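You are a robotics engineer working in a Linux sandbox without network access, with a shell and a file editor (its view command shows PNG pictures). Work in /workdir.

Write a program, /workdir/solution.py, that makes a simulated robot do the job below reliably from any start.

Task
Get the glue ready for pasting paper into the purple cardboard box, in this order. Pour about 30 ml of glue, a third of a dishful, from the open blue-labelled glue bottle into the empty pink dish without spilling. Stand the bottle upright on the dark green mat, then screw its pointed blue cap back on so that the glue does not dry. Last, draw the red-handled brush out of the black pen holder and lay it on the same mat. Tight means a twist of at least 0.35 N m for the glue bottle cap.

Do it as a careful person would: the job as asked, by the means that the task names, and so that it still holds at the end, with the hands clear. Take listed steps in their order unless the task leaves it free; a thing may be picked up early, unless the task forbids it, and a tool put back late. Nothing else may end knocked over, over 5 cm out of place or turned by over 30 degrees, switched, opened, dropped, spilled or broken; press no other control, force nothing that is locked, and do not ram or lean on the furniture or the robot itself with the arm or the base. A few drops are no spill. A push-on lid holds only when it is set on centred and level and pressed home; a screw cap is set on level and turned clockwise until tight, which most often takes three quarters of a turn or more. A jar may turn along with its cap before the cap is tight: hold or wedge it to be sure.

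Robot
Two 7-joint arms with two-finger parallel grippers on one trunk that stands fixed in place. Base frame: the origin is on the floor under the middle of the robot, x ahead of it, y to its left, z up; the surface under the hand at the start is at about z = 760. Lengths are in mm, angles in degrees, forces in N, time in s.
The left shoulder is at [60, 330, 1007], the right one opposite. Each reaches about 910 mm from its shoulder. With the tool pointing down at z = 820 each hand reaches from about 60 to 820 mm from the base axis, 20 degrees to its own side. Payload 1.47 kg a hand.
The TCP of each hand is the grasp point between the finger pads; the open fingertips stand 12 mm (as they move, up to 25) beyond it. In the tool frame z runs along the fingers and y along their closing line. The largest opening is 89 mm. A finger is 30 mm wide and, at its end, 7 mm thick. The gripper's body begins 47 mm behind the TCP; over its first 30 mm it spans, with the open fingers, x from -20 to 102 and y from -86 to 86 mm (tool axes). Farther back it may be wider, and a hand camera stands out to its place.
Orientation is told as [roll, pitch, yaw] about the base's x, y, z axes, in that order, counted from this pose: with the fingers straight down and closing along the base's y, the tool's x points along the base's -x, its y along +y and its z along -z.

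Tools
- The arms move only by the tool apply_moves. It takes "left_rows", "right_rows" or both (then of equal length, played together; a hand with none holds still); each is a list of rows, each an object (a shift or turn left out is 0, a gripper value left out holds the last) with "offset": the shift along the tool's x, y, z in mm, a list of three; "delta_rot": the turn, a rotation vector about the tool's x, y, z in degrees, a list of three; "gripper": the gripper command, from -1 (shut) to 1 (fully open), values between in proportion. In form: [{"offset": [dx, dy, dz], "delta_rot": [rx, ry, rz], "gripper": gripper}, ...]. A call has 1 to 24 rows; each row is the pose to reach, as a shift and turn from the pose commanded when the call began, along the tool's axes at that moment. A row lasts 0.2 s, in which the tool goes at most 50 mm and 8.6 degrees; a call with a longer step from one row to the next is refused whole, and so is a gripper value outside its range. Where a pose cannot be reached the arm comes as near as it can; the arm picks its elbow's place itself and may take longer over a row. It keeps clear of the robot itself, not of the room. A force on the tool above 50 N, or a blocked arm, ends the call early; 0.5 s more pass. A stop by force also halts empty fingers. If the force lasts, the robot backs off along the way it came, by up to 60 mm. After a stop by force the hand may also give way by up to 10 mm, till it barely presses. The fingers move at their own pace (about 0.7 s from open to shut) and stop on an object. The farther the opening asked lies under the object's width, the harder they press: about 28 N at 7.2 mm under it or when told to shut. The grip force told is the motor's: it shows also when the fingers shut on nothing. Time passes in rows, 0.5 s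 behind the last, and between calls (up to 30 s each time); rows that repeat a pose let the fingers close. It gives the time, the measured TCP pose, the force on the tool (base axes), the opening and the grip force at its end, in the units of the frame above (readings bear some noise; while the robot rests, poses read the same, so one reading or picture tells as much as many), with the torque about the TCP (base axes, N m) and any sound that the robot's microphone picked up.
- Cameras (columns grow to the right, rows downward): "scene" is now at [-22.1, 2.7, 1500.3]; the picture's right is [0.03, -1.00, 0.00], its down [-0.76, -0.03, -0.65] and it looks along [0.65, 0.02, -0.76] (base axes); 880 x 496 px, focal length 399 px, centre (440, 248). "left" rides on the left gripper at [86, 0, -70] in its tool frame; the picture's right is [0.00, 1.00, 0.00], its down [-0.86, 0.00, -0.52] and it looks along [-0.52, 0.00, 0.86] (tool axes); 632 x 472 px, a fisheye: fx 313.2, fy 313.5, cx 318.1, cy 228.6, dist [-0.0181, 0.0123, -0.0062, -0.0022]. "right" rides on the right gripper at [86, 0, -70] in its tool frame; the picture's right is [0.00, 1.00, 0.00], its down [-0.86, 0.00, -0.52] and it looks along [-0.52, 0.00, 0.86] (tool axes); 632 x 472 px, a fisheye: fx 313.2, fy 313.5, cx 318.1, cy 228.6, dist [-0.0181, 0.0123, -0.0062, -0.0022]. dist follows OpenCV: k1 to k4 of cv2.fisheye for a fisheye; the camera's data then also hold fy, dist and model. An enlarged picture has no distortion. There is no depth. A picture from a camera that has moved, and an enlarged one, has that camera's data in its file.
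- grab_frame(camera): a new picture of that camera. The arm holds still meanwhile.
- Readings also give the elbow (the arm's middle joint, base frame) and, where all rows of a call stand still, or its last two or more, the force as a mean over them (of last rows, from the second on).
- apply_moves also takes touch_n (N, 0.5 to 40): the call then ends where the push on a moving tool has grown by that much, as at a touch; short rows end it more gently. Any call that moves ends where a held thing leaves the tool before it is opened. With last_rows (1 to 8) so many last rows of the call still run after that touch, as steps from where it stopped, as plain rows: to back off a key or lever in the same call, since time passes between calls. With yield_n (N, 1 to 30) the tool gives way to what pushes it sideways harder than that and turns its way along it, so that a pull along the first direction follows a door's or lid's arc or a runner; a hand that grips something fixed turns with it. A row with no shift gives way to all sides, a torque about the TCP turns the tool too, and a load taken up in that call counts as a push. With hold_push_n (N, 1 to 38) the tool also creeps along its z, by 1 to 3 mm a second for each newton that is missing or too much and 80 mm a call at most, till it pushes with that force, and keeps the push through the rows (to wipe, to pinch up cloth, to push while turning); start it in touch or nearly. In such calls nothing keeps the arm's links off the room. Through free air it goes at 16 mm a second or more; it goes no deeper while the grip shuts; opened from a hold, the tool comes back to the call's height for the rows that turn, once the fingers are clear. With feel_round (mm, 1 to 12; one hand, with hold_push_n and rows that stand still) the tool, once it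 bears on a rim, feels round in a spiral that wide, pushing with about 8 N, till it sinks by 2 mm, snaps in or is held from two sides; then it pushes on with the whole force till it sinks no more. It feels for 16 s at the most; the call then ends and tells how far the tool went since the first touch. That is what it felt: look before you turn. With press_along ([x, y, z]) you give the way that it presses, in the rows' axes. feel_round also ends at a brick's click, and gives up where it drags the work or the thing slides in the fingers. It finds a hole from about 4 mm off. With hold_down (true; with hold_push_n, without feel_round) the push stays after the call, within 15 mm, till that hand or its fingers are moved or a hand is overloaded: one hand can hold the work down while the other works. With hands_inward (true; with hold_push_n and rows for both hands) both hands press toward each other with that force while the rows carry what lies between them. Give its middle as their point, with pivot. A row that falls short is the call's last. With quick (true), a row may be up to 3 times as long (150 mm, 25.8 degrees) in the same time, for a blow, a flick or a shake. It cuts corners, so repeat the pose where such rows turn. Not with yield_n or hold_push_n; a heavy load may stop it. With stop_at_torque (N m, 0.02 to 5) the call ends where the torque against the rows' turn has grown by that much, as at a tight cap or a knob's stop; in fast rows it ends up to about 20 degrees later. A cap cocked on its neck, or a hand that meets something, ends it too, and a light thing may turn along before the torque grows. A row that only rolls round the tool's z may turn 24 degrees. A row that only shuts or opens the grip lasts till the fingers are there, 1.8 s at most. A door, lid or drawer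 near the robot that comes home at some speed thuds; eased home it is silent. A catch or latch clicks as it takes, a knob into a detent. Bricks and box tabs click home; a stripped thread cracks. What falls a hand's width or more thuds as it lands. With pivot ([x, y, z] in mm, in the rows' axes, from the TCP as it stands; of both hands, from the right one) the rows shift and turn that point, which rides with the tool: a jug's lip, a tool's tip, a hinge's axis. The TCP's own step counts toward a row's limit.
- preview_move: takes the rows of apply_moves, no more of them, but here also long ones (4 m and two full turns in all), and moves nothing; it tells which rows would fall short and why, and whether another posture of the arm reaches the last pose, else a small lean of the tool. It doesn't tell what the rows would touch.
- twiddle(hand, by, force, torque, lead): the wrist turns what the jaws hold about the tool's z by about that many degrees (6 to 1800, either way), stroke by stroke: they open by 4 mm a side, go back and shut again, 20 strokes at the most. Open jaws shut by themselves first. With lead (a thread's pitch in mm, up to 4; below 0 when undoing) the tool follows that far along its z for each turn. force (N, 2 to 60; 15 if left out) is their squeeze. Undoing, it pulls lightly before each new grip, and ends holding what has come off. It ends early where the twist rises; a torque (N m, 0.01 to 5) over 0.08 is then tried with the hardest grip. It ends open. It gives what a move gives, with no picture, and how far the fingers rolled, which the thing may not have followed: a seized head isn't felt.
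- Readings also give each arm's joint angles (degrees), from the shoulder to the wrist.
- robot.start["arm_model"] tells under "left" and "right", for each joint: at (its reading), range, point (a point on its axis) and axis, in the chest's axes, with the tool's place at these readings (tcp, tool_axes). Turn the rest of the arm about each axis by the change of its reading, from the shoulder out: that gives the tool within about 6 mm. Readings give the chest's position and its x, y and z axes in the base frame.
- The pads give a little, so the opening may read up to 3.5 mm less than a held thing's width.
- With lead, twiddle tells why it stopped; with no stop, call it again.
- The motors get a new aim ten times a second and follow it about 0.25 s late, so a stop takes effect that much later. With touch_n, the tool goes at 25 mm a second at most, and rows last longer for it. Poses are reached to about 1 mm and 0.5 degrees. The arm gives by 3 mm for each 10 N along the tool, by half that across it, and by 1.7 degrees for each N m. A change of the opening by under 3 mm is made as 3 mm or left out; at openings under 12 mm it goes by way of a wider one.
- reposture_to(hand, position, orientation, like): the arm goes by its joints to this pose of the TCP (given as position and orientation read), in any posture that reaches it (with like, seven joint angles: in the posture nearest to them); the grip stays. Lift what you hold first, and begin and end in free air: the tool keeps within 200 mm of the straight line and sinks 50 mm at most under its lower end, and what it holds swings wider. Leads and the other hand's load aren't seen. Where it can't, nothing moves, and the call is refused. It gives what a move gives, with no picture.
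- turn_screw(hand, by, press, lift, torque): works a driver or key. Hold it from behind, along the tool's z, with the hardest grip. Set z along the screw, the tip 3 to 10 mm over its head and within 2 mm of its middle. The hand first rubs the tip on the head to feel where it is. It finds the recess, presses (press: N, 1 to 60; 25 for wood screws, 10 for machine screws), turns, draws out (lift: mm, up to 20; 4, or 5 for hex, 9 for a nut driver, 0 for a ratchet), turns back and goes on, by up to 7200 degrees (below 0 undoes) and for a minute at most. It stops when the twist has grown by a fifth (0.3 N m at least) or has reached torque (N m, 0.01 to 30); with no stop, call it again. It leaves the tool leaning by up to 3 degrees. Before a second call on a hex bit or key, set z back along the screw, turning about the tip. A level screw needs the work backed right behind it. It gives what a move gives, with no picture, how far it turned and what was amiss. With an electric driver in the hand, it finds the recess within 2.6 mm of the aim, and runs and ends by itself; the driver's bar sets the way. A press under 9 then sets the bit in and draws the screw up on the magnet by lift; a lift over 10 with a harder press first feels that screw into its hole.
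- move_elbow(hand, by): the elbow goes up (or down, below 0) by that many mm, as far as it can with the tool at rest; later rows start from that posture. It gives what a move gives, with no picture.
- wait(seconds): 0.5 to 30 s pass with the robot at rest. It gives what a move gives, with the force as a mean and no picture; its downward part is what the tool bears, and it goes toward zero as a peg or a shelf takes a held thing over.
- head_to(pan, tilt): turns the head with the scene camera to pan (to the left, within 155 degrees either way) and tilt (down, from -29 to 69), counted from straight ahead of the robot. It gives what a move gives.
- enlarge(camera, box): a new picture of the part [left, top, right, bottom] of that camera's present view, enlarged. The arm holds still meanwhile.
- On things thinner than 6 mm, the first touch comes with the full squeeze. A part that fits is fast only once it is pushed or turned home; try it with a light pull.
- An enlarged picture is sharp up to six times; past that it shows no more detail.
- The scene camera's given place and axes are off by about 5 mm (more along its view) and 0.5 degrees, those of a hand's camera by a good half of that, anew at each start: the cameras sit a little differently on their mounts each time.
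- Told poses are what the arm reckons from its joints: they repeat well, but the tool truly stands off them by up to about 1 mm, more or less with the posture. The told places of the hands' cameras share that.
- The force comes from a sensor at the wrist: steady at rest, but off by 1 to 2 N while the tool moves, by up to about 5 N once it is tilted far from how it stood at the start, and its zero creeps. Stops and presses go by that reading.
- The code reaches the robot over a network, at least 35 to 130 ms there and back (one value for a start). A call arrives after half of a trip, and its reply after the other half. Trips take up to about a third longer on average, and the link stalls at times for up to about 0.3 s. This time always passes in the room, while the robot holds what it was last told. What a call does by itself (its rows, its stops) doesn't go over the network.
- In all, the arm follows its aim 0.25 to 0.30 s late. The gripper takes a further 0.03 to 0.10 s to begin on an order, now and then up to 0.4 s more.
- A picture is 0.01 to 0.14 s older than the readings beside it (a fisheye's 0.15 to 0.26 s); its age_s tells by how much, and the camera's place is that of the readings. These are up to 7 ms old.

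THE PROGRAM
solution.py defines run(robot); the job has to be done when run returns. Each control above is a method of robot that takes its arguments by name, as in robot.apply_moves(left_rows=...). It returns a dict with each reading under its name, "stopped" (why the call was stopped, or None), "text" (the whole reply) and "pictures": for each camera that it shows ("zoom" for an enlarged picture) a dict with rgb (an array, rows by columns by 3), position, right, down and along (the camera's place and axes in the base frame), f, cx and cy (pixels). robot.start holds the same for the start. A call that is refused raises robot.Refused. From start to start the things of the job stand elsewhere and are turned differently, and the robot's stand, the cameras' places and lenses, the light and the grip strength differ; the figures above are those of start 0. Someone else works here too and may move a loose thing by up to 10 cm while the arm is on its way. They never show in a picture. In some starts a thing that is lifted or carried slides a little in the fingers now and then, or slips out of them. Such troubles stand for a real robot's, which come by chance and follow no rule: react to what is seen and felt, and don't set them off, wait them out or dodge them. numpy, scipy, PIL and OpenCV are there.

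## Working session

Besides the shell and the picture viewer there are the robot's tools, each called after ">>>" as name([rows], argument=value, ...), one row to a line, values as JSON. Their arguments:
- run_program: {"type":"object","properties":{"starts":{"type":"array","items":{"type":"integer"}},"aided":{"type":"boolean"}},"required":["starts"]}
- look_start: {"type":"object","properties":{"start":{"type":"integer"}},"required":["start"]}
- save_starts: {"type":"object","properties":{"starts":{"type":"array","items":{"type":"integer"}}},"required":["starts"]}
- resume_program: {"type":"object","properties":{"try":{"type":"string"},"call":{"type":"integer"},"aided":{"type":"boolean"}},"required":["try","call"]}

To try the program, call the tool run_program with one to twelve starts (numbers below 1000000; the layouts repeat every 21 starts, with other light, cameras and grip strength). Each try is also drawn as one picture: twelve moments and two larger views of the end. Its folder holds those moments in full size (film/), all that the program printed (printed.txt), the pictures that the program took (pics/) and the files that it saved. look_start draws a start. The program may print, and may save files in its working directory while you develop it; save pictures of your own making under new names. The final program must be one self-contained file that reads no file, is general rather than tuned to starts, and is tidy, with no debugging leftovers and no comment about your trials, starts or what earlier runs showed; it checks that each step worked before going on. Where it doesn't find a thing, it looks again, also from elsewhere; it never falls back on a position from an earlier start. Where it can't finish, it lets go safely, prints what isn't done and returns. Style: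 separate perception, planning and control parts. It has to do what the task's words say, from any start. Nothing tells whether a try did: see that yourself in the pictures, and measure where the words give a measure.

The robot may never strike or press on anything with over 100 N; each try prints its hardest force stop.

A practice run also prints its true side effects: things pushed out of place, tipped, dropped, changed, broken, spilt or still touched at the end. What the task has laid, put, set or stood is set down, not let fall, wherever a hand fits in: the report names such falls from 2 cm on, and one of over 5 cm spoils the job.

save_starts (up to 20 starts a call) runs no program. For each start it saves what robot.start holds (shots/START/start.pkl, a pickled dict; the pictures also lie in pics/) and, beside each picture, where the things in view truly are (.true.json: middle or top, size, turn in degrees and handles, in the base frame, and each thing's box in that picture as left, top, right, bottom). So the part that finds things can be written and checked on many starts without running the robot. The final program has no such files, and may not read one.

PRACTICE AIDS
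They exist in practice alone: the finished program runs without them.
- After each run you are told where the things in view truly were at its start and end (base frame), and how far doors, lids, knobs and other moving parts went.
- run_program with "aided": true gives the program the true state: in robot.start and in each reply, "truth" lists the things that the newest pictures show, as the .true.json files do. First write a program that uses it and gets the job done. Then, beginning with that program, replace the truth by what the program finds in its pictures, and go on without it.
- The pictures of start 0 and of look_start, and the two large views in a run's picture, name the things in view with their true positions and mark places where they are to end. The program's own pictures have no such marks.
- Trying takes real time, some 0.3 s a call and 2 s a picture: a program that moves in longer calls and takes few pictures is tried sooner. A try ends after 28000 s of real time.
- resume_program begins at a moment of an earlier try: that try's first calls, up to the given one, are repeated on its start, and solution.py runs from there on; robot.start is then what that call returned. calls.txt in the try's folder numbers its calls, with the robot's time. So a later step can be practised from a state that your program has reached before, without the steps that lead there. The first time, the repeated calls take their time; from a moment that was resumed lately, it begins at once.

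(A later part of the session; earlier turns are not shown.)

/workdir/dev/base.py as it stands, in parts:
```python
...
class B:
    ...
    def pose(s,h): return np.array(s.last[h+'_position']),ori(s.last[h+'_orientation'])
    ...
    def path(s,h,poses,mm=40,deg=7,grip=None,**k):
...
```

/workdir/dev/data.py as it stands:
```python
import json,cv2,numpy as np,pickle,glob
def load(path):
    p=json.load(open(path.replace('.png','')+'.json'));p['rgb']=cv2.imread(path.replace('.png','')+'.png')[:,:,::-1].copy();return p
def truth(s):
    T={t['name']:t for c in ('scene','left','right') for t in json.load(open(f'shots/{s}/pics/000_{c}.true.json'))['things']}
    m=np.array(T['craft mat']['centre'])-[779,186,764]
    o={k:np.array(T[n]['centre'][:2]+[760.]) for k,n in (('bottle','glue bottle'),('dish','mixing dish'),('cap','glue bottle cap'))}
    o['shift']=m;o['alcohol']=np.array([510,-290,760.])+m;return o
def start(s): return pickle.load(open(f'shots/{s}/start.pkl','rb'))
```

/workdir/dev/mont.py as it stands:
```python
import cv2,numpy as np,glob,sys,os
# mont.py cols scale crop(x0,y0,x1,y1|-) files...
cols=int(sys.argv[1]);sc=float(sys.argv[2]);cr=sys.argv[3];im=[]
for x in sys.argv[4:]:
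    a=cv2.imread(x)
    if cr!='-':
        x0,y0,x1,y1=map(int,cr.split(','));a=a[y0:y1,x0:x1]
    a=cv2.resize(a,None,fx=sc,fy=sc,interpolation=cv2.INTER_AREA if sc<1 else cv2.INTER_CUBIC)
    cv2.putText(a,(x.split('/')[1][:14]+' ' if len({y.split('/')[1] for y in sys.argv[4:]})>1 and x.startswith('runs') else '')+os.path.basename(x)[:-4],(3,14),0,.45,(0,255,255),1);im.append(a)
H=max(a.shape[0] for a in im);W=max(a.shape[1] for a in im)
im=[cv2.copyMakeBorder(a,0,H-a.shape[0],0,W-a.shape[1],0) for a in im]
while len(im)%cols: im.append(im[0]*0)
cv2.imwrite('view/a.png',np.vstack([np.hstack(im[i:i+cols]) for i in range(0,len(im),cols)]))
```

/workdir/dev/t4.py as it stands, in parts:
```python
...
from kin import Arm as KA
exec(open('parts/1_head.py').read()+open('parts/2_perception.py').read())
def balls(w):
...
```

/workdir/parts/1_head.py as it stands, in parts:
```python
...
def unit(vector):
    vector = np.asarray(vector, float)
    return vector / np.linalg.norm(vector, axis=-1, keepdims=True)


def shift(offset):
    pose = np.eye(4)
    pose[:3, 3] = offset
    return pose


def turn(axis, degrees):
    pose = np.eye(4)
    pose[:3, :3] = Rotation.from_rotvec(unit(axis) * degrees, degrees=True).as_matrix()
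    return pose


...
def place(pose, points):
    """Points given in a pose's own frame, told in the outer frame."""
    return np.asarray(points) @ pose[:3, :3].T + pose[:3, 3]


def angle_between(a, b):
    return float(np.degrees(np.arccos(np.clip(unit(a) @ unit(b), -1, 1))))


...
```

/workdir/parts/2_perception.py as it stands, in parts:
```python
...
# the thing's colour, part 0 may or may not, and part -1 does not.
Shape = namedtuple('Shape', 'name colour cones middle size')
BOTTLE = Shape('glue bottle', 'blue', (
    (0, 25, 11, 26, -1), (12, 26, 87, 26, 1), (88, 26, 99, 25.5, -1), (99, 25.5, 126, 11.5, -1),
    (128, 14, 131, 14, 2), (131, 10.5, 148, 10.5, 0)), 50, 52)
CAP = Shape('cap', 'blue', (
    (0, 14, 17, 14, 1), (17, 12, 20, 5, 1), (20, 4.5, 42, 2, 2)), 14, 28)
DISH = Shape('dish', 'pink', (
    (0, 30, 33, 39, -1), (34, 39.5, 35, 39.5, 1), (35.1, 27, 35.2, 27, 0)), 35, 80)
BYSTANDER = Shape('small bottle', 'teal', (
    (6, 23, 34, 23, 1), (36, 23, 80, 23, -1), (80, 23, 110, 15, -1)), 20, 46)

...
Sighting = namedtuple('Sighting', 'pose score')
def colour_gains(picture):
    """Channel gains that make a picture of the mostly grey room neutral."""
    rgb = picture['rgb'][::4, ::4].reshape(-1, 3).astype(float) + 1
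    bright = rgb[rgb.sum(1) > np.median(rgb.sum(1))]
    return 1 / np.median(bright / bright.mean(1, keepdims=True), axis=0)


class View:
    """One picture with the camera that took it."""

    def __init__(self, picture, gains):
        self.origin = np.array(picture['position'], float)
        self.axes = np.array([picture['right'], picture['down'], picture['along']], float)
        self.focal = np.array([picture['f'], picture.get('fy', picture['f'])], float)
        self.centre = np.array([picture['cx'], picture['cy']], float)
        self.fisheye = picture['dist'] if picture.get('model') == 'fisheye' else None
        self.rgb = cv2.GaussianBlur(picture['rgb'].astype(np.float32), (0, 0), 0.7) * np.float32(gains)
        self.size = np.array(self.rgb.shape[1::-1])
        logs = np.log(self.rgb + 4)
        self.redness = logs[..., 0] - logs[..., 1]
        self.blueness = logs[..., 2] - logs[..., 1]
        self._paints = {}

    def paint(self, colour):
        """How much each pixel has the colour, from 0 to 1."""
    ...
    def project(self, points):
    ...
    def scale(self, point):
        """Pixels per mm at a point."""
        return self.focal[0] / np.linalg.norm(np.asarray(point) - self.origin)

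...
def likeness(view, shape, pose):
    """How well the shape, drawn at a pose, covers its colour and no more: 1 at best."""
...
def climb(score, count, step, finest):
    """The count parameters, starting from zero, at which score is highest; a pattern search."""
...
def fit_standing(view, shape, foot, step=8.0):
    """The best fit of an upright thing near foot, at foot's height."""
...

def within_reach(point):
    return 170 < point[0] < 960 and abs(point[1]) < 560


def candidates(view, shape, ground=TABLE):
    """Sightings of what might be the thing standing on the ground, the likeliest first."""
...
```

```bash
cd /workdir; ls runs/009_start0/pics | grep png | tr '\n' ' '; echo; ls runs/010_start0/pics | grep png | tr '\n' ' '; echo; cat runs/011_start0/printed.txt | cut -c1-330 | head -40; python3 -c "
import pickle
L=pickle.load(open('runs/011_start0/log.pkl','rb'))
print(L[2][2]['text'])
print(L[2][2].keys())
"
```

```text
064_left.png 065_right.png 069_zoom.png 070_zoom.png 073_zoom.png 074_zoom.png 078_zoom.png 079_zoom.png 082_zoom.png 083_zoom.png 087_zoom.png 088_zoom.png 091_zoom.png 092_zoom.png 095_zoom.png 096_zoom.png 098_zoom.png 099_zoom.png 102_zoom.png 103_zoom.png 106_zoom.png 107_zoom.png 111_zoom.png 112_zoom.png 115_zoom.png 116_zoom.png 
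088_left.png 089_zoom.png 091_left.png 092_zoom.png 100_left.png 101_zoom.png 103_left.png 104_zoom.png 109_right.png 112_right.png 115_left.png 116_zoom.png 118_left.png 119_zoom.png 120_scene.png 121_zoom.png 
2  t 139.9 left [678.2, 59.6, 948.4] [0.3, -12.0, 24.8] F [-0.4, 0.2, 0.2] T [-0.04, -0.02, -0.02] open 27.1 27.9 q [-1.4, 45.5, 47.1, 68.5, -43.8, 74.7, -109.8] stop None []
STOP stopped in row 17 (left hand): the force on the tool changed by as much as was asked; the commanded pose now lies on the row's line, as far along as the tool got ["stopped in row 17 (left hand): the force on the tool changed by as much as was asked; the commanded pose now lies on the row's line, as far along as the tool got
3  t 143.9 left [678.9, 60.4, 931.9] [0.2, -11.9, 24.9] F [0.2, 0.0, 0.9] T [0.06, 0.02, 0.0] open 27.1 28.0 q [-1.8, 46.1, 46.6, 70.2, -44.1, 72.6, -109.2] stop stopped in row 17 (left hand): the force on the tool changed by as much as was asked; the commanded pose now lies on the row's line, as far along as the tool got []
3  t 143.9 right [678.6, 59.3, 833.2] [-0.1, -55.1, 34.9] F [-0.4, -1.7, -0.9] T [0.17, -0.13, 0.18] open 51.2 28.0 q [41.8, 48.6, -20.0, 100.8, -30.4, -28.0, -144.0] stop stopped in row 17 (left hand): the force on the tool changed by as much as was asked; the commanded pose now lies on the row's line, as far along as the tool 
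cap foot [682.2  62.1 902.2]
6 turn t 146.7 left [679.6, 65.2, 931.5] [-0.2, -12.2, -34.8] F [0.8, 0.0, 0.2] T [0.24, -0.03, 0.0] open 27.1 27.7 q [-16.5, 48.8, 60.2, 78.3, -44.2, 64.5, -169.7] stop None []
   foot [682.7  62.9 901.8] [-0.8, -2.0, -0.5] [0.01, -0.15, 0.2] [([682.0, 62.0, 839.0], -77.0, 0), ([682.0, 63.0, 923.0], -66.0, 1)]
9 regrip t 151.6 left [679.4, 61.0, 931.3] [-0.2, -11.9, 25.0] F [-0.1, -0.1, 0.5] T [-0.01, 0.03, -0.01] open 27.7 27.8 q [-1.8, 45.6, 45.8, 70.9, -43.3, 71.6, -109.4] stop None []
11 turn t 154.3 left [679.9, 64.2, 930.8] [-0.1, -12.0, -35.0] F [0.1, -0.3, 0.4] T [0.01, -0.01, 0.01] open 27.7 27.7 q [-16.3, 49.4, 60.7, 77.7, -44.9, 65.2, -169.8] stop None []
   foot [682.9  62.  901.1] [-0.7, -1.6, -0.8] [0.22, -0.16, 0.15] [([682.0, 62.0, 839.0], -77.0, 0), ([682.0, 62.0, 922.0], -125.0, 0)]
14 regrip t 159.2 left [679.1, 60.6, 931.1] [-0.3, -12.0, 25.1] F [0.1, -0.1, 0.5] T [-0.03, 0.01, -0.01] open 27.1 27.9 q [-1.4, 45.1, 44.8, 71.2, -42.6, 71.0, -109.4] stop None []
16 turn t 161.9 left [679.7, 64.6, 930.4] [-0.2, -12.0, -34.9] F [-0.1, 0.0, 0.6] T [-0.01, -0.01, 0.0] open 27.1 28.4 q [-16.1, 49.0, 60.0, 77.9, -44.0, 64.7, -170.0] stop None []
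   foot [682.7  62.4 900.7] [-0.5, -2.0, -0.7] [0.2, -0.12, 0.16] [([682.0, 62.0, 839.0], -77.0, 0), ([682.0, 62.0, 922.0], 175.0, 0)]
19 regrip t 166.5 left [679.6, 61.3, 930.5] [-0.2, -11.9, 25.3] F [0.4, -0.4, 0.6] T [-0.02, 0.02, -0.01] open 27.1 28.1 q [-1.8, 45.6, 45.8, 70.9, -43.4, 71.6, -109.0] stop None []
21 turn t 169.2 left [679.8, 64.2, 930.2] [-0.1, -12.1, -34.7] F [0.0, -0.6, 0.4] T [0.0, 0.01, 0.02] open 27.1 27.9 q [-16.4, 49.5, 60.9, 77.9, -45.2, 65.0, -169.3] stop None []
   foot [682.9  62.  900.5] [-0.7, -1.4, -0.7] [0.2, -0.11, 0.2] [([682.0, 62.0, 839.0], -77.0, 0), ([682.0, 62.0, 921.0], 115.0, 0)]
24 regrip t 174.0 left [679.8, 60.8, 930.1] [-0.1, -11.9, 25.0] F [0.0, 0.1, 0.6] T [-0.02, 0.03, -0.02] open 27.7 28.0 q [-1.3, 45.4, 44.9, 70.9, -42.7, 71.3, -109.5] stop None []
STOP stopped in row 5 (left hand): the torque grew by the amount asked; the commanded pose is now the measured one ['stopped in row 5 (left hand): the torque grew by the amount asked; the commanded pose is now the measured one']
26 turn t 175.6 left [679.6, 61.6, 929.8] [-0.2, -12.0, 5.0] F [-0.3, 0.5, 1.1] T [-0.03, 0.06, -0.36] open 27.7 28.1 q [-6.7, 44.6, 49.2, 75.8, -43.0, 66.4, -128.9] stop stopped in row 5 (left hand): the torque grew by the amount asked; the commanded pose is now the measured one []
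   foot [683.3  61.8 900.1] [0.4, -2.2, -1.1] [0.16, -0.15, 0.49] [([683.0, 62.0, 839.0], -75.0, 0), ([683.0, 62.0, 921.0], 95.0, 0)]
{'name': 'glue bottle cap', 'centre': [683.0, 62.0, 921.0], 'size': [28.0, 28.0, 42.0], 'yaw': 94.0, 'tilt': 0, 'foot_top_z': [900.0, 942.0]} {'name': 'glue bottle', 'centre': [683.0, 62.0, 839.0], 'size': [52.0, 52.0, 148.0], 'yaw': -76.0, 'tilt': 0, 'foot_top_z': [765.0, 913.0]}
clock: 143.9
left_position: [678.9, 60.4, 931.9]
left_orientation: [0.2, -11.9, 24.9]
left_ft_force: [0.2, 0.0, 0.9]
left_wrist_torque: [0.06, 0.02, 0.0]
left_opening: 27.1
left_finger_force: 28.0
left_joint angles: [-1.8, 46.1, 46.6, 70.2, -44.1, 72.6, -109.2]
left_elbow: [296.9, 299.0, 1183.9]
right_position: [678.6, 59.3, 833.2]
right_orientation: [-0.1, -55.1, 34.9]
right_ft_force: [-0.4, -1.7, -0.9]
right_wrist_torque: [0.17, -0.13, 0.18]
right_opening: 51.2
right_finger_force: 28.0
right_joint angles: [41.8, 48.6, -20.0, 100.8, -30.4, -28.0, -144.0]
right_elbow: [259.8, -175.2, 1163.9]
left joints allow a turn about the tool's z of: [70.0, -300.0]
chest position: [-0.1, 0.1, 1007.0]
chest axes: [[1.0, 0.0, 0.0], [0.0, 1.0, 0.0], [0.0, 0.0, 1.0]]
head pan, tilt: [0.0, 55.1]
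stopped in row 17 (left hand): the force on the tool changed by as much as was asked; the commanded pose now lies on the row's line, as far along as the tool got
dict_keys(['stopped', 'text', 'clock', 'left_position', 'left_orientation', 'left_ft_force', 'left_wrist_torque', 'left_opening', 'left_finger_force', 'left_joint angles', 'left_elbow', 'right_position', 'right_orientation', 'right_ft_force', 'right_wrist_torque', 'right_opening', 'right_finger_force', 'right_joint angles', 'right_elbow', "left joints allow a turn about the tool's z of", 'chest position', 'chest axes', 'head pan, tilt', 'stopped in row 17 (left hand)', 'truth'])
```

```bash
cd /workdir; python3 dev/mont.py 3 0.8 - runs/009_start0/pics/065_right.png runs/010_start0/pics/088_left.png runs/010_start0/pics/100_left.png runs/010_start0/pics/103_left.png runs/010_start0/pics/115_left.png runs/010_start0/pics/109_right.png; ls runs/008_start0/pics | grep png | tr '\n' ' '; ls runs/005_start0/pics | grep png | tr '\n' ' '
```

```text
000_left.png 000_right.png 000_scene.png 006_right.png 007_zoom.png 014_left.png 015_zoom.png 020_right.png 021_zoom.png 025_right.png 026_zoom.png 029_right.png 030_zoom.png 034_right.png 035_zoom.png 038_right.png 039_zoom.png 043_right.png 044_zoom.png 047_right.png 048_zoom.png 049_zoom.png 053_zoom.png 055_zoom.png 058_zoom.png 059_right.png 060_zoom.png 063_zoom.png 066_zoom.png 069_zoom.png 072_zoom.png 075_zoom.png 078_zoom.png 081_zoom.png 084_zoom.png 085_right.png 086_zoom.png 089_zoom.png 092_zoom.png 094_zoom.png 095_right.png 096_zoom.png 100_right.png 101_zoom.png 104_right.png 105_zoom.png 108_right.png 109_zoom.png 113_right.png 114_zoom.png 117_right.png 118_zoom.png 122_zoom.png 123_scene.png 124_zoom.png 129_right.png 130_zoom.png 133_zoom.png 000_left.png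 000_right.png 000_scene.png 006_right.png 007_scene.png 012_right.png 018_right.png 022_scene.png 023_right.png 027_zoom.png 028_right.png 031_zoom.png 032_right.png 036_zoom.png 037_right.png 041_zoom.png 042_right.png 046_zoom.png 047_right.png 051_zoom.png 052_right.png 055_zoom.png 056_right.png 060_zoom.png 061_right.png 065_zoom.png 066_right.png 070_zoom.png 077_zoom.png 080_scene.png 081_right.png 
```

View /workdir/view/a.png

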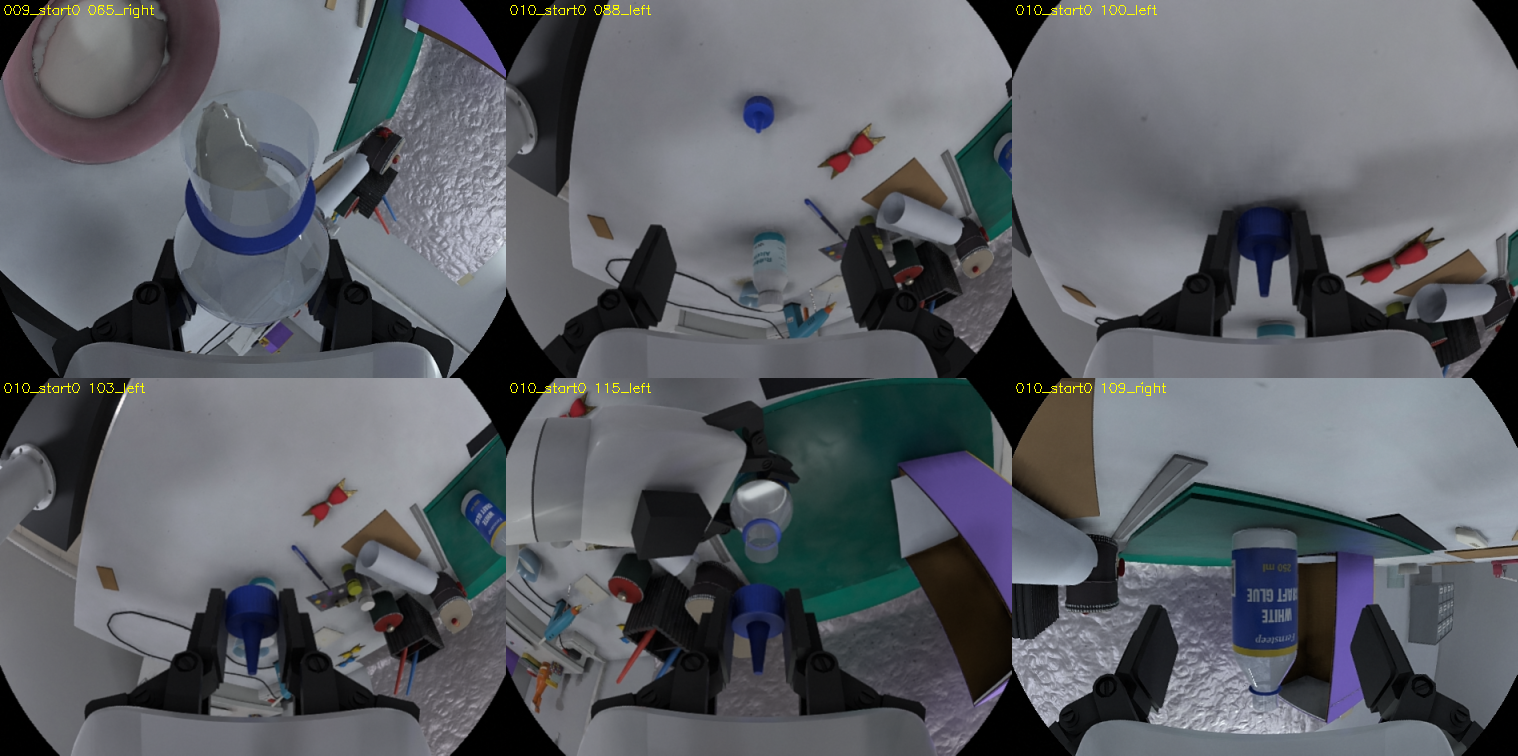

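```bash
cd /workdir; python3 - <<'E'
import re
p='parts/2_perception.py';s=open(p).read()
s=s.replace("""BYSTANDER = Shape(""","""RING = Shape('neck ring', 'blue', (
    (128, 14, 131, 14, 1), (131.1, 11, 131.2, 11, 0)), 130, 28)
BYSTANDER = Shape(""")
s=s.replace('''def within_reach(point):''','''def fit_freely(view, shape, pose):
    """How far the thing is seen to be shifted from a pose, and how well it fits there."""
    return climb(lambda offset: likeness(view, shape, shift(offset) @ pose), 3, 4.0, 0.2)


def fit_held(view, shape, tool, hold):
    """The best fit, in the tool's frame, of a thing that may have slid or swung between the pads."""
    def moved(change):
        return shift(change[0] * Y) @ turn(Y, change[1]) @ hold @ shift(change[2] * Z)

    change, score = climb(lambda change: likeness(view, shape, tool @ moved(change)), 3, 4.0, 0.2)
    return Sighting(moved(change), score)


def calibration(views, points):
    """The true place of a point of known height that views put at points, and their camera's offset.

    The offset is how far the camera sits from its told place, along its own axes.
    """
    rows, levels = [0.12 * np.eye(5)[2:]], [np.zeros(3)]
    for view, point in zip(views, points):
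        ray = unit(point - view.origin)
        across = np.eye(3) - np.outer(ray, ray)
        rows.append(np.hstack([across[:, :2], -across @ view.axes.T]))
        levels.append(across @ (view.origin - view.offset @ view.axes - point[2] * Z))
    answer = np.linalg.lstsq(np.vstack(rows), np.concatenate(levels), rcond=None)[0]
    return np.append(answer[:2], points[0][2]), answer[2:]


def within_reach(point):''')
s=s.replace('''    def __init__(self, picture, gains):
        self.origin = np.array(picture['position'], float)
        self.axes = np.array([picture['right'], picture['down'], picture['along']], float)
''','''    def __init__(self, picture, gains, offset=np.zeros(3)):
        self.offset = offset
        self.axes = np.array([picture['right'], picture['down'], picture['along']], float)
        self.origin = picture['position'] + offset @ self.axes
''')
open(p,'w').write(s)
E
cat > dev/t12.py <<'E'
import sys,time;sys.path.insert(0,'dev')
from data import *
exec(''.join(open(f).read() for f in sorted(glob.glob('parts/[123]*.py'))))
np.set_printoptions(precision=1,suppress=True,linewidth=200)
def tool_of(v):
    C=np.array([[0,1,0],[-.857,0,-.515],[-.515,0,.857]]);T=np.eye(4);T[:3,:3]=v.axes.T@C;T[:3,3]=v.origin-T[:3,:3]@[86,0,-70];return T
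g={h:colour_gains(load(f'shots/0/pics/000_{h}')) for h in('left','right')}
for f in ['088','091','100']:
    v=View(load(f'runs/010_start0/pics/{f}_left'),g['left']);t=time.time();print(f,[(c.pose[:3,3],round(c.score,2)) for c in candidates(v,CAP)[:2]],time.time()-t)
v=View(load(f'runs/010_start0/pics/100_left'),g['left']);hold=np.linalg.inv(tool_of(v))@candidates(v,CAP)[0].pose;print(hold[:3,3])
for f in ['100','103','115','118']:
    v=View(load(f'runs/010_start0/pics/{f}_left'),g['left']);t=time.time();s=fit_held(v,CAP,tool_of(v),hold);print(f,s.pose[:3,3],s.pose[:3,2]*57,round(s.score,2),time.time()-t,fit_freely(v,CAP,tool_of(v)@hold))
for f in ['115','118']:
    v=View(load(f'runs/010_start0/pics/{f}_left'),g['left'])
    for d in ([0,0,0],[6,-5,0],[-10,8,0]): s=fit_standing(v,RING,np.array([682,62,765.])+d);print(f,s.pose[:3,3],s.score)
    print([(c.pose[:3,3],round(c.score,2)) for c in candidates(v,RING,765)[:3]])
for f in ['008_start0/pics/020','008_start0/pics/025','008_start0/pics/047','008_start0/pics/129','009_start0/pics/065']:
    v=View(load(f'runs/{f}_right'),g['right']);T=tool_of(v);h=NOMINAL_HOLD@shift([0,0,4]);o,sc=fit_freely(v,RING,T@h);print(f,o@T[:3,:3],round(sc,2));s=fit_held(v,RING,T,h);print('    ',(np.linalg.inv(h)@s.pose)[:3,3],angle_between(h[:3,2],s.pose[:3,2]),s.score)
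E
python3 dev/t12.py
```

```text
088 [(array([ 381.7, -133.3,  760. ]), np.float64(0.91)), (array([706.3,  50. , 760. ]), np.float64(0.46))] 0.15510201454162598
091 [(array([ 379.3, -132.3,  760. ]), np.float64(0.87))] 0.059627532958984375
100 [(array([ 378.5, -129.4,  760. ]), np.float64(0.8))] 0.07840323448181152
[ 3.7 -1.2 30. ]
100 [-0.3 -1.4 33.2] [ -4.    0.2 -56.9] 0.85 0.14415812492370605 (array([ 3.5, -5. , -3.8]), np.float64(0.8736580200493336))
103 [-0.2 -1.3 33.2] [ -4.1   0.2 -56.9] 0.84 0.12562847137451172 (array([ 2. , -3.2, -2.5]), np.float64(0.8552423862274736))
115 [-1.8 -1.4 32.6] [ -1.5   0.2 -57. ] 0.86 0.20658349990844727 (array([ 5. , -2.5, -3. ]), np.float64(0.8735028058290482))
118 [-0.2 -1.4 31.6] [ -4.4   0.2 -56.8] 0.86 0.13964152336120605 (array([ 2.5, -1.4, -2. ]), np.float64(0.8639334347099066))
115 [685.8  59.2 765. ] 0.547566843975801
115 [685.8  59.2 765. ] 0.547566843975801
115 [685.8  59.2 765. ] 0.547566843975801
[(array([685.6,  59.1, 765. ]), np.float64(0.55)), (array([ 837.5, -151.3,  765. ]), np.float64(0.12)), (array([756.3,  15.8, 765. ]), np.float64(-0.31))]
118 [684.8  60.2 765. ] 0.3583846725523472
118 [684.8  60.2 765. ] 0.3583846725523472
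118 [684.8  60.2 765. ] 0.3583846725523472
[(array([684.8,  60.3, 765. ]), np.float64(0.36)), (array([758.7,  44.7, 765. ]), np.float64(-0.04))]
008_start0/pics/020 [ 0.7 -1.  -1.7] 0.62
     [1.3 1.  1.3] 1.1249999999997866 0.6189668623264879
008_start0/pics/025 [ 0.8 -1.  -1.9] 0.62
     [1.3 1.  1.1] 1.1249999999997866 0.6166217149002478
008_start0/pics/047 [ 0.8 -0.9 -1.8] 0.61
     [1.3 1.  1.3] 1.1249999999997866 0.6138169761979952
008_start0/pics/129 [ 2.3 -2.6  4.4] 0.1
     [-43.8  -0.8 -17.3] 26.999999999999982 0.250316335586831
009_start0/pics/065 [ 0.8 -0.9 -1.8] 0.62
     [1.3 0.9 1.3] 1.1249999999997866 0.6187609598273411
```

```bash
cd /workdir; cat > dev/ovl.py <<'E'
def overlay(v,shape,pose,k=1,col=(0,255,0),img=None):
    if img is None: img=cv2.resize(np.uint8(np.clip(v.rgb*1.6,0,255))[:,:,::-1],None,fx=k,fy=k,interpolation=cv2.INTER_CUBIC)
    for h0,r0,h1,r1,part in shape.cones:
        pts=np.vstack([place(pose,h*Z+r*CIRCLE) for h,r in((h0,r0),(h1,r1))])
        cv2.polylines(img,[cv2.convexHull(np.int32(((v.project(pts)+.5)*k-.5)*16))],True,col,1,cv2.LINE_AA,4)
    return img
def crop(img,v,p,r,k=1):
    u=(v.project(p)*k).astype(int);R=int(r*v.scale(p)*k);img=cv2.copyMakeBorder(img,2000,2000,2000,2000,0);return cv2.resize(img[2000+u[1]-R:2000+u[1]+R,2000+u[0]-R:2000+u[0]+R],(500,500),interpolation=cv2.INTER_AREA)
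E
cat > dev/t13.py <<'E'
import sys,time;sys.path.insert(0,'dev')
from data import *
exec(''.join(open(f).read() for f in sorted(glob.glob('parts/[123]*.py'))));exec(open('dev/ovl.py').read())
np.set_printoptions(precision=1,suppress=True,linewidth=200)
g={h:colour_gains(load(f'shots/0/pics/000_{h}')) for h in('left','right')}
ims=[]
for f in ['091_left','100_left','101_zoom']:
    v=View(load(f'runs/010_start0/pics/{f}'),g['left']);s=fit_standing(v,CAP,np.array([380,-130,760.]));o,sc=fit_freely(v,CAP,s.pose);print(s.pose[:3,3],s.score,o,sc);k=4 if 'left' in f else 2
    ims.append(crop(overlay(v,CAP,shift(o)@s.pose,k),v,s.pose[:3,3]+20*Z,30,k))
for f in ['115_left','116_zoom','118_left']:
    v=View(load(f'runs/010_start0/pics/{f}'),g['left']);s=fit_standing(v,RING,np.array([682,62,765.]));print(s.pose[:3,3],s.score);k=4 if 'left' in f else 2
    ims.append(crop(overlay(v,RING,s.pose,k),v,s.pose[:3,3]+130*Z,25,k))
cv2.imwrite('view/a.png',np.vstack([np.hstack(ims[:3]),np.hstack(ims[3:])]))
E
python3 dev/t13.py
```

```text
[ 378.8 -132.2  760. ] 0.8715415608312469 [ 2.1 -3.  -3.1] 0.9160958946958999
[ 380. -132.  760.] 0.8017411887412891 [ 1.8 -2.1 -3.5] 0.8726900522597134
[ 378.7 -129.2  760. ] 0.8105361219495535 [0. 0. 0.] 0.8105361219495535
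[685.8  59.2 765. ] 0.547566843975801
[685.1  60.8 765. ] 0.6438943147659302
[684.8  60.2 765. ] 0.3583846725523472
```

View /workdir/view/a.png

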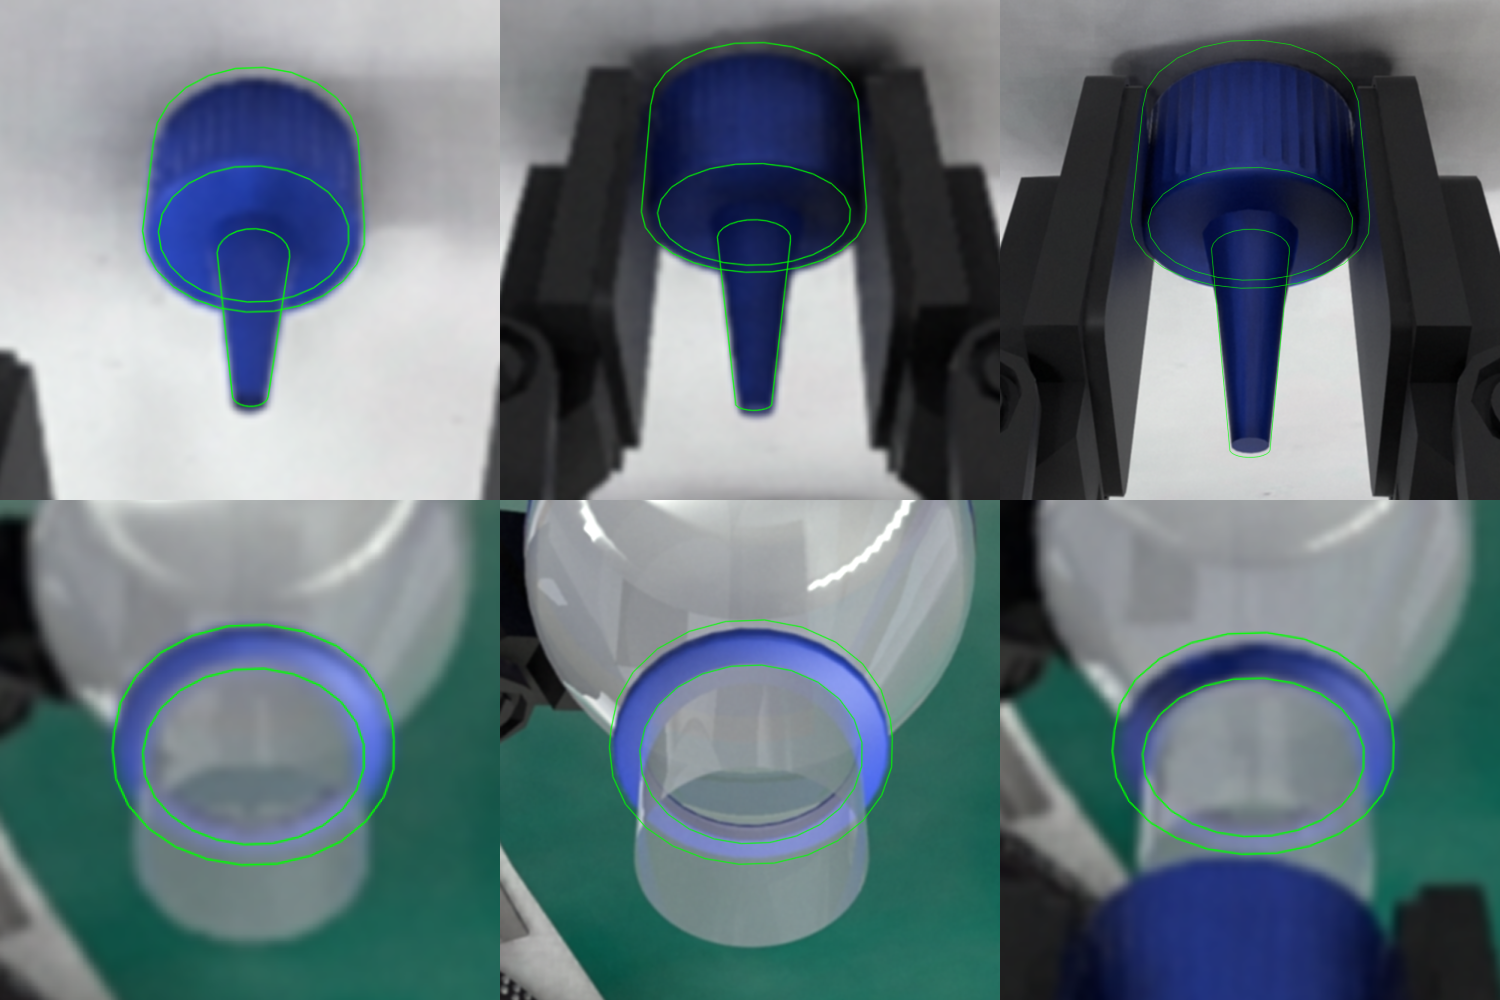

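```bash
cd /workdir; cat > dev/t14.py <<'E'
import sys,time;sys.path.insert(0,'dev')
from data import *
exec(''.join(open(f).read() for f in sorted(glob.glob('parts/[123]*.py'))));exec(open('dev/ovl.py').read())
from scipy.optimize import minimize
np.set_printoptions(precision=2,suppress=True,linewidth=200)
g={h:colour_gains(load(f'shots/0/pics/000_{h}')) for h in('left','right')}
vs=[View(load(f'runs/010_start0/pics/{f}'),g['left']) for f in('089_zoom','092_zoom','104_zoom')]
def sil(v,sh,pose):
    m=np.zeros((632*2,632*2),np.uint8);C=np.array([[np.cos(a),np.sin(a),0] for a in np.linspace(0,2*np.pi,96)])
    for h0,r0,h1,r1,part in sh.cones:
        pts=np.vstack([place(pose,h*Z+r*C) for h,r in((h0,r0),(h1,r1))]);cv2.fillConvexPoly(m,cv2.convexHull(np.int32(((v.project(pts)+.5)*2-.5)*16)),255,cv2.LINE_8,4)
    return cv2.resize(m,(632,632),interpolation=cv2.INTER_AREA)/255
def mk(p): return Shape('c','blue',((0,14,p[0],p[1],1),(p[0],p[1],p[0]+1.5,5,1),(p[0]+1.5,p[2],42,p[3],2)),14,28)
ims=[]
for v in vs[:2]:
    f0=fit_standing(v,CAP,np.array([380,-130,760.])).pose
    P=v.paint('blue').copy();u=v.project(f0[:3,3]+18*Z);yy,xx=np.mgrid[:632,:632];P*=np.hypot(xx-u[0],yy-u[1])<30*v.scale(f0[:3,3])
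    cost=lambda p:np.abs(sil(v,mk(p[3:]),shift(p[:3])@f0)-P).sum()
    r=minimize(cost,[0,0,0,16,14,4.5,2],method='Nelder-Mead',options=dict(initial_simplex=np.array([0,0,0,16,14,4.5,2])+np.vstack([np.zeros(7),np.diag([2,2,3,1,.5,.5,.5])]),maxfev=1500));print(f0[:3,3],r.x,r.fun,P.sum())
    ims.append(crop(overlay(v,mk(r.x[3:]),shift(r.x[:3])@f0,2),v,f0[:3,3]+20*Z,28,2))
    ims.append(crop(cv2.cvtColor(np.uint8(255*P),cv2.COLOR_GRAY2BGR),v,f0[:3,3]+20*Z,28))
v=vs[2];ims.append(cv2.resize(np.uint8(np.clip(v.rgb*2,0,255))[:,:,::-1],(500,500)));ims.append(cv2.resize(cv2.cvtColor(np.uint8(255*v.paint('blue')),cv2.COLOR_GRAY2BGR),(500,500)))
cv2.imwrite('view/a.png',np.vstack([np.hstack(ims[0::2]),np.hstack(ims[1::2])]))
E
python3 dev/t14.py
```

```text
[ 382.   -133.75  760.  ] [ 1.02 -1.4  -0.55 14.68 13.71  5.69  1.37] 569.4691513042824 39934.285
[ 379.5 -131.   760. ] [ 3.06 -4.72 -4.06 15.9  14.04  5.95  1.62] 1083.7037454408758 62902.89
```

View /workdir/view/a.png

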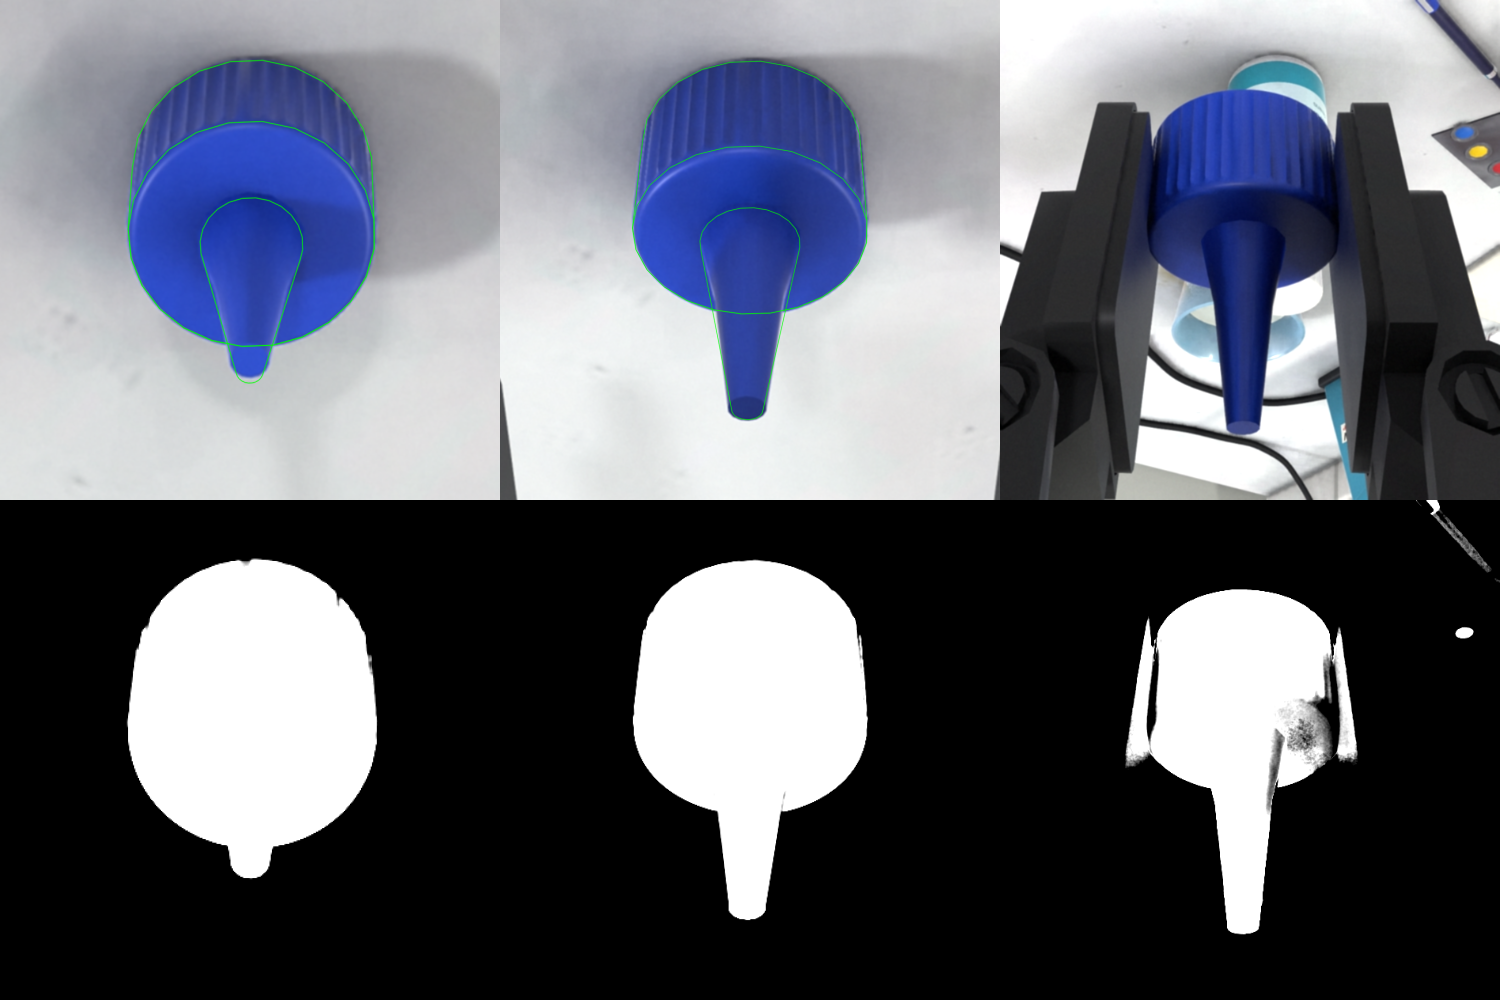

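```bash
cd /workdir; python3 - <<'E'
p='parts/2_perception.py';s=open(p).read()
s=s.replace("""Shape = namedtuple('Shape', 'name colour cones middle size')""","""Shape = namedtuple('Shape', 'name colour cones middle size least_score')""")
s=s.replace("(131, 10.5, 148, 10.5, 0)), 50, 52)","(131, 10.5, 148, 10.5, 0)), 50, 52, 0.35)")
s=s.replace("(0, 14, 17, 14, 1), (17, 12, 20, 5, 1), (20, 4.5, 42, 2, 2)), 14, 28)","(0, 13.9, 15.8, 13.8, 1), (17, 5.5, 41.8, 1.8, 2)), 14, 28, 0.68)")
s=s.replace("(35.1, 27, 35.2, 27, 0)), 35, 80)","(35.1, 27, 35.2, 27, 0)), 35, 80, 0.5)")
s=s.replace("(128, 14, 131, 14, 1), (131.1, 11, 131.2, 11, 0)), 130, 28)","(128.7, 13.7, 130.3, 13.7, 1), (130.4, 11.5, 130.5, 11.5, 0)), 130, 28, 0.35)")
s=s.replace("(80, 23, 110, 15, -1)), 20, 46)","(80, 23, 110, 15, -1)), 20, 46, 0.1)")
open(p,'w').write(s)
E
cat > dev/t15.py <<'E'
import sys,time;sys.path.insert(0,'dev')
from data import *
exec(''.join(open(f).read() for f in sorted(glob.glob('parts/[123]*.py'))));exec(open('dev/ovl.py').read())
np.set_printoptions(precision=1,suppress=True,linewidth=200)
def tool_of(v):
    C=np.array([[0,1,0],[-.857,0,-.515],[-.515,0,.857]]);T=np.eye(4);T[:3,:3]=v.axes.T@C;T[:3,3]=v.origin-v.offset@v.axes-T[:3,:3]@[86,0,-70];return T
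g={h:colour_gains(load(f'shots/0/pics/000_{h}')) for h in('left','right')}
def pair(n,off=np.zeros(3)):
    v=View(load(f'runs/010_start0/pics/{n:03d}_left'),g['left'],off);z=View(load(f'runs/010_start0/pics/{n+1:03d}_zoom'),g['left']);z.origin=v.origin;return v,z
vs=[];ps=[]
for n in(88,91,100):
    v,z=pair(n);s=fit_standing(z,CAP,candidates(v,CAP)[0].pose[:3,3],2);print(n,s.pose[:3,3],s.score);vs.append(v);ps.append(s.pose[:3,3]+14*Z)
p,off=calibration(vs,ps);print(p,off)
v,z=pair(100,off);hold=np.linalg.inv(tool_of(v))@fit_standing(z,CAP,p-14*Z,2).pose;ims=[]
for n in(100,103,115,118):
    v,z=pair(n,off);s=fit_held(z,CAP,tool_of(v),hold);print(n,s.pose[:3,3],s.pose[:3,2]*57,round(s.score,2));ims.append(crop(overlay(z,CAP,tool_of(v)@s.pose,2),z,place(tool_of(v)@s.pose,20*Z),28,2))
for n in(115,118):
    v,z=pair(n,off);s=fit_standing(z,RING,np.array([682,62,765.]));print(n,s.pose[:3,3],s.score);ims.append(crop(overlay(z,RING,s.pose,2),z,s.pose[:3,3]+130*Z,22,2))
cv2.imwrite('view/a.png',np.vstack([np.hstack(ims[:3]),np.hstack(ims[3:])]))
E
python3 dev/t15.py; python3 dev/t1.py 2>&1 | tail -25 | cut -c1-220
```

```text
88 [ 382.5 -134.2  760. ] 0.9726637221174315
91 [ 380.2 -132.5  760. ] 0.9376373460836476
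100 [ 380.  -131.4  760. ] 0.7817757800221443
[ 382.9 -135.7  774. ] [ 0.   2.4 -2.6]
100 [-4.1 -1.1 31.3] [-11.6   0.2 -55.8] 0.76
103 [-3.6 -1.2 31.1] [-12.6   0.2 -55.6] 0.74
115 [-1.4 -2.5 35.6] [-14.5   0.2 -55.1] 0.81
118 [-3.8 -0.4 31.8] [-12.    0.2 -55.7] 0.64
115 [675.4  38.5 765. ] 0.07021600380539894
118 [688.2  59.1 765. ] 0.627260722219944
 0 | bot 0.37 [ 3.8 -6.3] bad 0.16 z0.74 [ 3.7 -5.9] | cap 0.87 [ 3.  -6.4] bad 0.31 z0.99 [ 3.2 -6.4] | dis 0.84 [ 1.5 -6.7] bad 0.31 z0.89 [ 2.2 -6.6] | alc 0.40 [-3.4 -2.6] bad 0.66 1.1s
 1 | bot 0.34 [6.3 2.2] bad 0.14 z0.78 [5.6 2.3] | cap 0.84 [ 2.5 -1.3] bad 0.31 z0.98 [ 3.5 -1.7] | dis 0.80 [3.2 0. ] bad 0.43 z0.79 [2.7 0.2] | alc 0.34 [-3.1  1.7] bad 0.71 1.0s
 2 | bot 0.48 [7.6 2.1] bad 0.16 z0.61 [6.5 2.4] | cap 0.89 [5.6 3.5] bad 0.51 z0.98 [5.8 3.3] | dis 0.74 [6.4 5.8] bad 0.33 z0.73 [6.7 6.3] | alc 0.43 [1.6 4.9] bad 0.44 0.8s
 3 | bot 0.36 [ 2.5 -0.1] bad 0.14 z0.60 [ 1.4 -0.2] | cap 0.84 [0.1 0.3] bad 0.50 z0.98 [0.8 0.2] | dis 0.81 [2.7 0.5] bad 0.40 z0.84 [3.3 1. ] | alc 0.39 [-5.1  2.5] bad 0.51 0.7s
 4 | bot 0.38 [-3.8  4.4] bad 0.16 z0.81 [-4.6  4.8] | cap 0.86 [-3.6  3.2] bad 0.12 z0.99 [-2.9  3. ] | dis 0.81 [-6.6  2.4] bad 0.39 z0.84 [-5.9  2.5] | alc 0.43 [-6.7  6.7] bad 0.71 0.7s
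 5 | bot 0.24 [ 4.9 -0. ] bad 0.13 z0.72 [ 5.4 -0.3] | cap 0.80 [ 3.8 -2.1] bad 0.35 z0.98 [ 5.  -2.2] | dis 0.79 [ 1.9 -0.4] bad 0.47 z0.78 [ 2.8 -0.5] | alc 0.36 [-2.  -0.8] bad 0.71 0.6s
 6 | bot 0.56 [-14.2  -6.2] bad 0.15 z0.75 [-14.8  -5.7] | cap 0.85 [-15.9  -7.5] bad 0.38 z0.97 [-15.6  -7.8] | dis 0.83 [-18.4  -7.5] bad 0.34 z0.89 [-17.7  -7.4] | alc 0.38 [-20.3  -4.4] bad 0.41 0.6s
 7 | bot 0.31 [-19.2  -7. ] bad 0.13 z0.75 [-18.8  -4.1] | cap 0.82 [-18.3  -2.8] bad 0.20 z0.98 [-17.4  -2.9] | dis 0.77 [-21.7  -7.1] bad 0.43 z0.79 [-20.   -6.9] | alc NONE bad 0.71 0.9s
 8 | bot 0.28 [-5.1  4.9] bad 0.10 z0.67 [-5.   6.8] | cap 0.69 [-6.2  8.7] bad 0.49 z0.84 [-5.5  8.2] | dis 0.80 [-6.3  7.3] bad 0.42 z0.85 [-6.1  7.3] | alc 0.34 [-12.7  15.1] bad 0.71 1.1s
 9 | bot 0.37 [-7.6 -6. ] bad 0.14 z0.72 [-7.5 -6.8] | cap 0.85 [-7.9 -5.9] bad 0.26 z0.98 [-7.5 -5.9] | dis 0.79 [-8.7 -8.7] bad 0.33 z0.84 [-8.4 -9.2] | alc 0.41 [-14.8  -2. ] bad 0.72 0.9s
10 | bot 0.25 [ 4.9 -4. ] bad 0.14 z0.73 [ 5.9 -2.6] | cap 0.84 [ 4.8 -1.1] bad 0.29 z0.98 [ 5.5 -1.3] | dis 0.81 [6.3 0.7] bad 0.43 z0.85 [6.2 0.3] | alc 0.24 [-0.5 -0.1] bad 0.70 1.0s
11 | bot 0.26 [-2.5  5.5] bad 0.15 z0.59 [-3.   5.9] | cap 0.86 [-2.6 10.6] bad 0.43 z0.97 [-2.4 10.3] | dis 0.84 [-2.6  8.2] bad 0.08 z0.93 [-2.3  8.1] | alc 0.39 [-11.1  16.3] bad 0.64 1.1s
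12 | bot 0.31 [-0.2  2.9] bad 0.14 z0.75 [-0.8  0.4] | cap 0.84 [-0.6 -1. ] bad 0.17 z0.99 [-0.3 -1.1] | dis 0.83 [-2.9 -0.7] bad 0.43 z0.87 [-2.7 -0.7] | alc 0.41 [-5.9  3.6] bad 0.35 1.0s
13 | bot 0.26 [-16.2   1.6] bad 0.14 z0.65 [-16.6   3.1] | cap 0.86 [-15.3   5.4] bad 0.36 z0.98 [-14.4   5.1] | dis 0.83 [-14.6   4.6] bad 0.30 z0.93 [-13.6   4.4] | alc 0.41 [-21.5  11.4] bad 0.72 1.0s
14 | bot 0.53 [ 2.7 -0.8] bad 0.14 z0.78 [ 1.9 -0.4] | cap 0.84 [ 3.1 -1.6] bad 0.45 z0.98 [ 3.5 -1.8] | dis 0.76 [2.2 1. ] bad 0.42 z0.75 [2.7 0.7] | alc 0.37 [-0.  -0.2] bad 0.32 1.0s
15 | bot 0.22 [ 8.7 -1.5] bad 0.15 z0.59 [ 8.  -1.2] | cap 0.85 [ 7.9 -0.8] bad 0.50 z0.98 [ 7.8 -1.1] | dis 0.80 [ 7.5 -2.3] bad 0.34 z0.83 [ 7.7 -2.3] | alc 0.36 [0.1 2.4] bad 0.64 1.1s
16 | bot 0.60 [ 5.  -1.8] bad 0.14 z0.80 [ 4.9 -1.8] | cap 0.86 [ 4.4 -2.4] bad 0.20 z0.99 [ 5.  -2.5] | dis 0.82 [ 2.3 -3.1] bad 0.36 z0.88 [ 2.8 -2.8] | alc 0.40 [-1.7  0.8] bad 0.72 1.1s
17 | bot 0.41 [4.9 0.6] bad 0.15 z0.61 [3.8 1.2] | cap 0.86 [3.1 0.2] bad 0.56 z0.98 [3.5 0.2] | dis 0.71 [2.2 2.9] bad 0.32 z0.68 [2.1 2.3] | alc 0.40 [-4.7  3.8] bad 0.66 1.1s
18 | bot 0.53 [-3.2  8.1] bad 0.11 z0.73 [-4.1  8.3] | cap 0.28 [-0.6 13.1] bad 0.37 z0.39 [-2.7 10.1] | dis 0.80 [-0.7  9.2] bad 0.43 z0.81 [-0.9  8.9] | alc 0.38 [-15.1  14.7] bad 0.55 0.8s
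19 | bot 0.37 [-0.6  5.5] bad 0.15 z0.72 [-0.6  5.5] | cap 0.86 [-1.8  8.2] bad 0.36 z0.97 [-1.4  8. ] | dis 0.84 [2.3 7.2] bad 0.34 z0.88 [2.7 7.3] | alc 0.41 [-8.  10.3] bad 0.71 0.7s
20 | bot 0.45 [ -3.1 -10.5] bad 0.16 z0.69 [ -3.2 -10.4] | cap 0.88 [ -6.6 -10.3] bad 0.37 z0.98 [ -6.2 -10.1] | dis 0.82 [-4.8 -9.2] bad 0.29 z0.89 [-4.6 -9.6] | alc 0.43 [-11.9  -9.7] bad 0.39 0.7s
```

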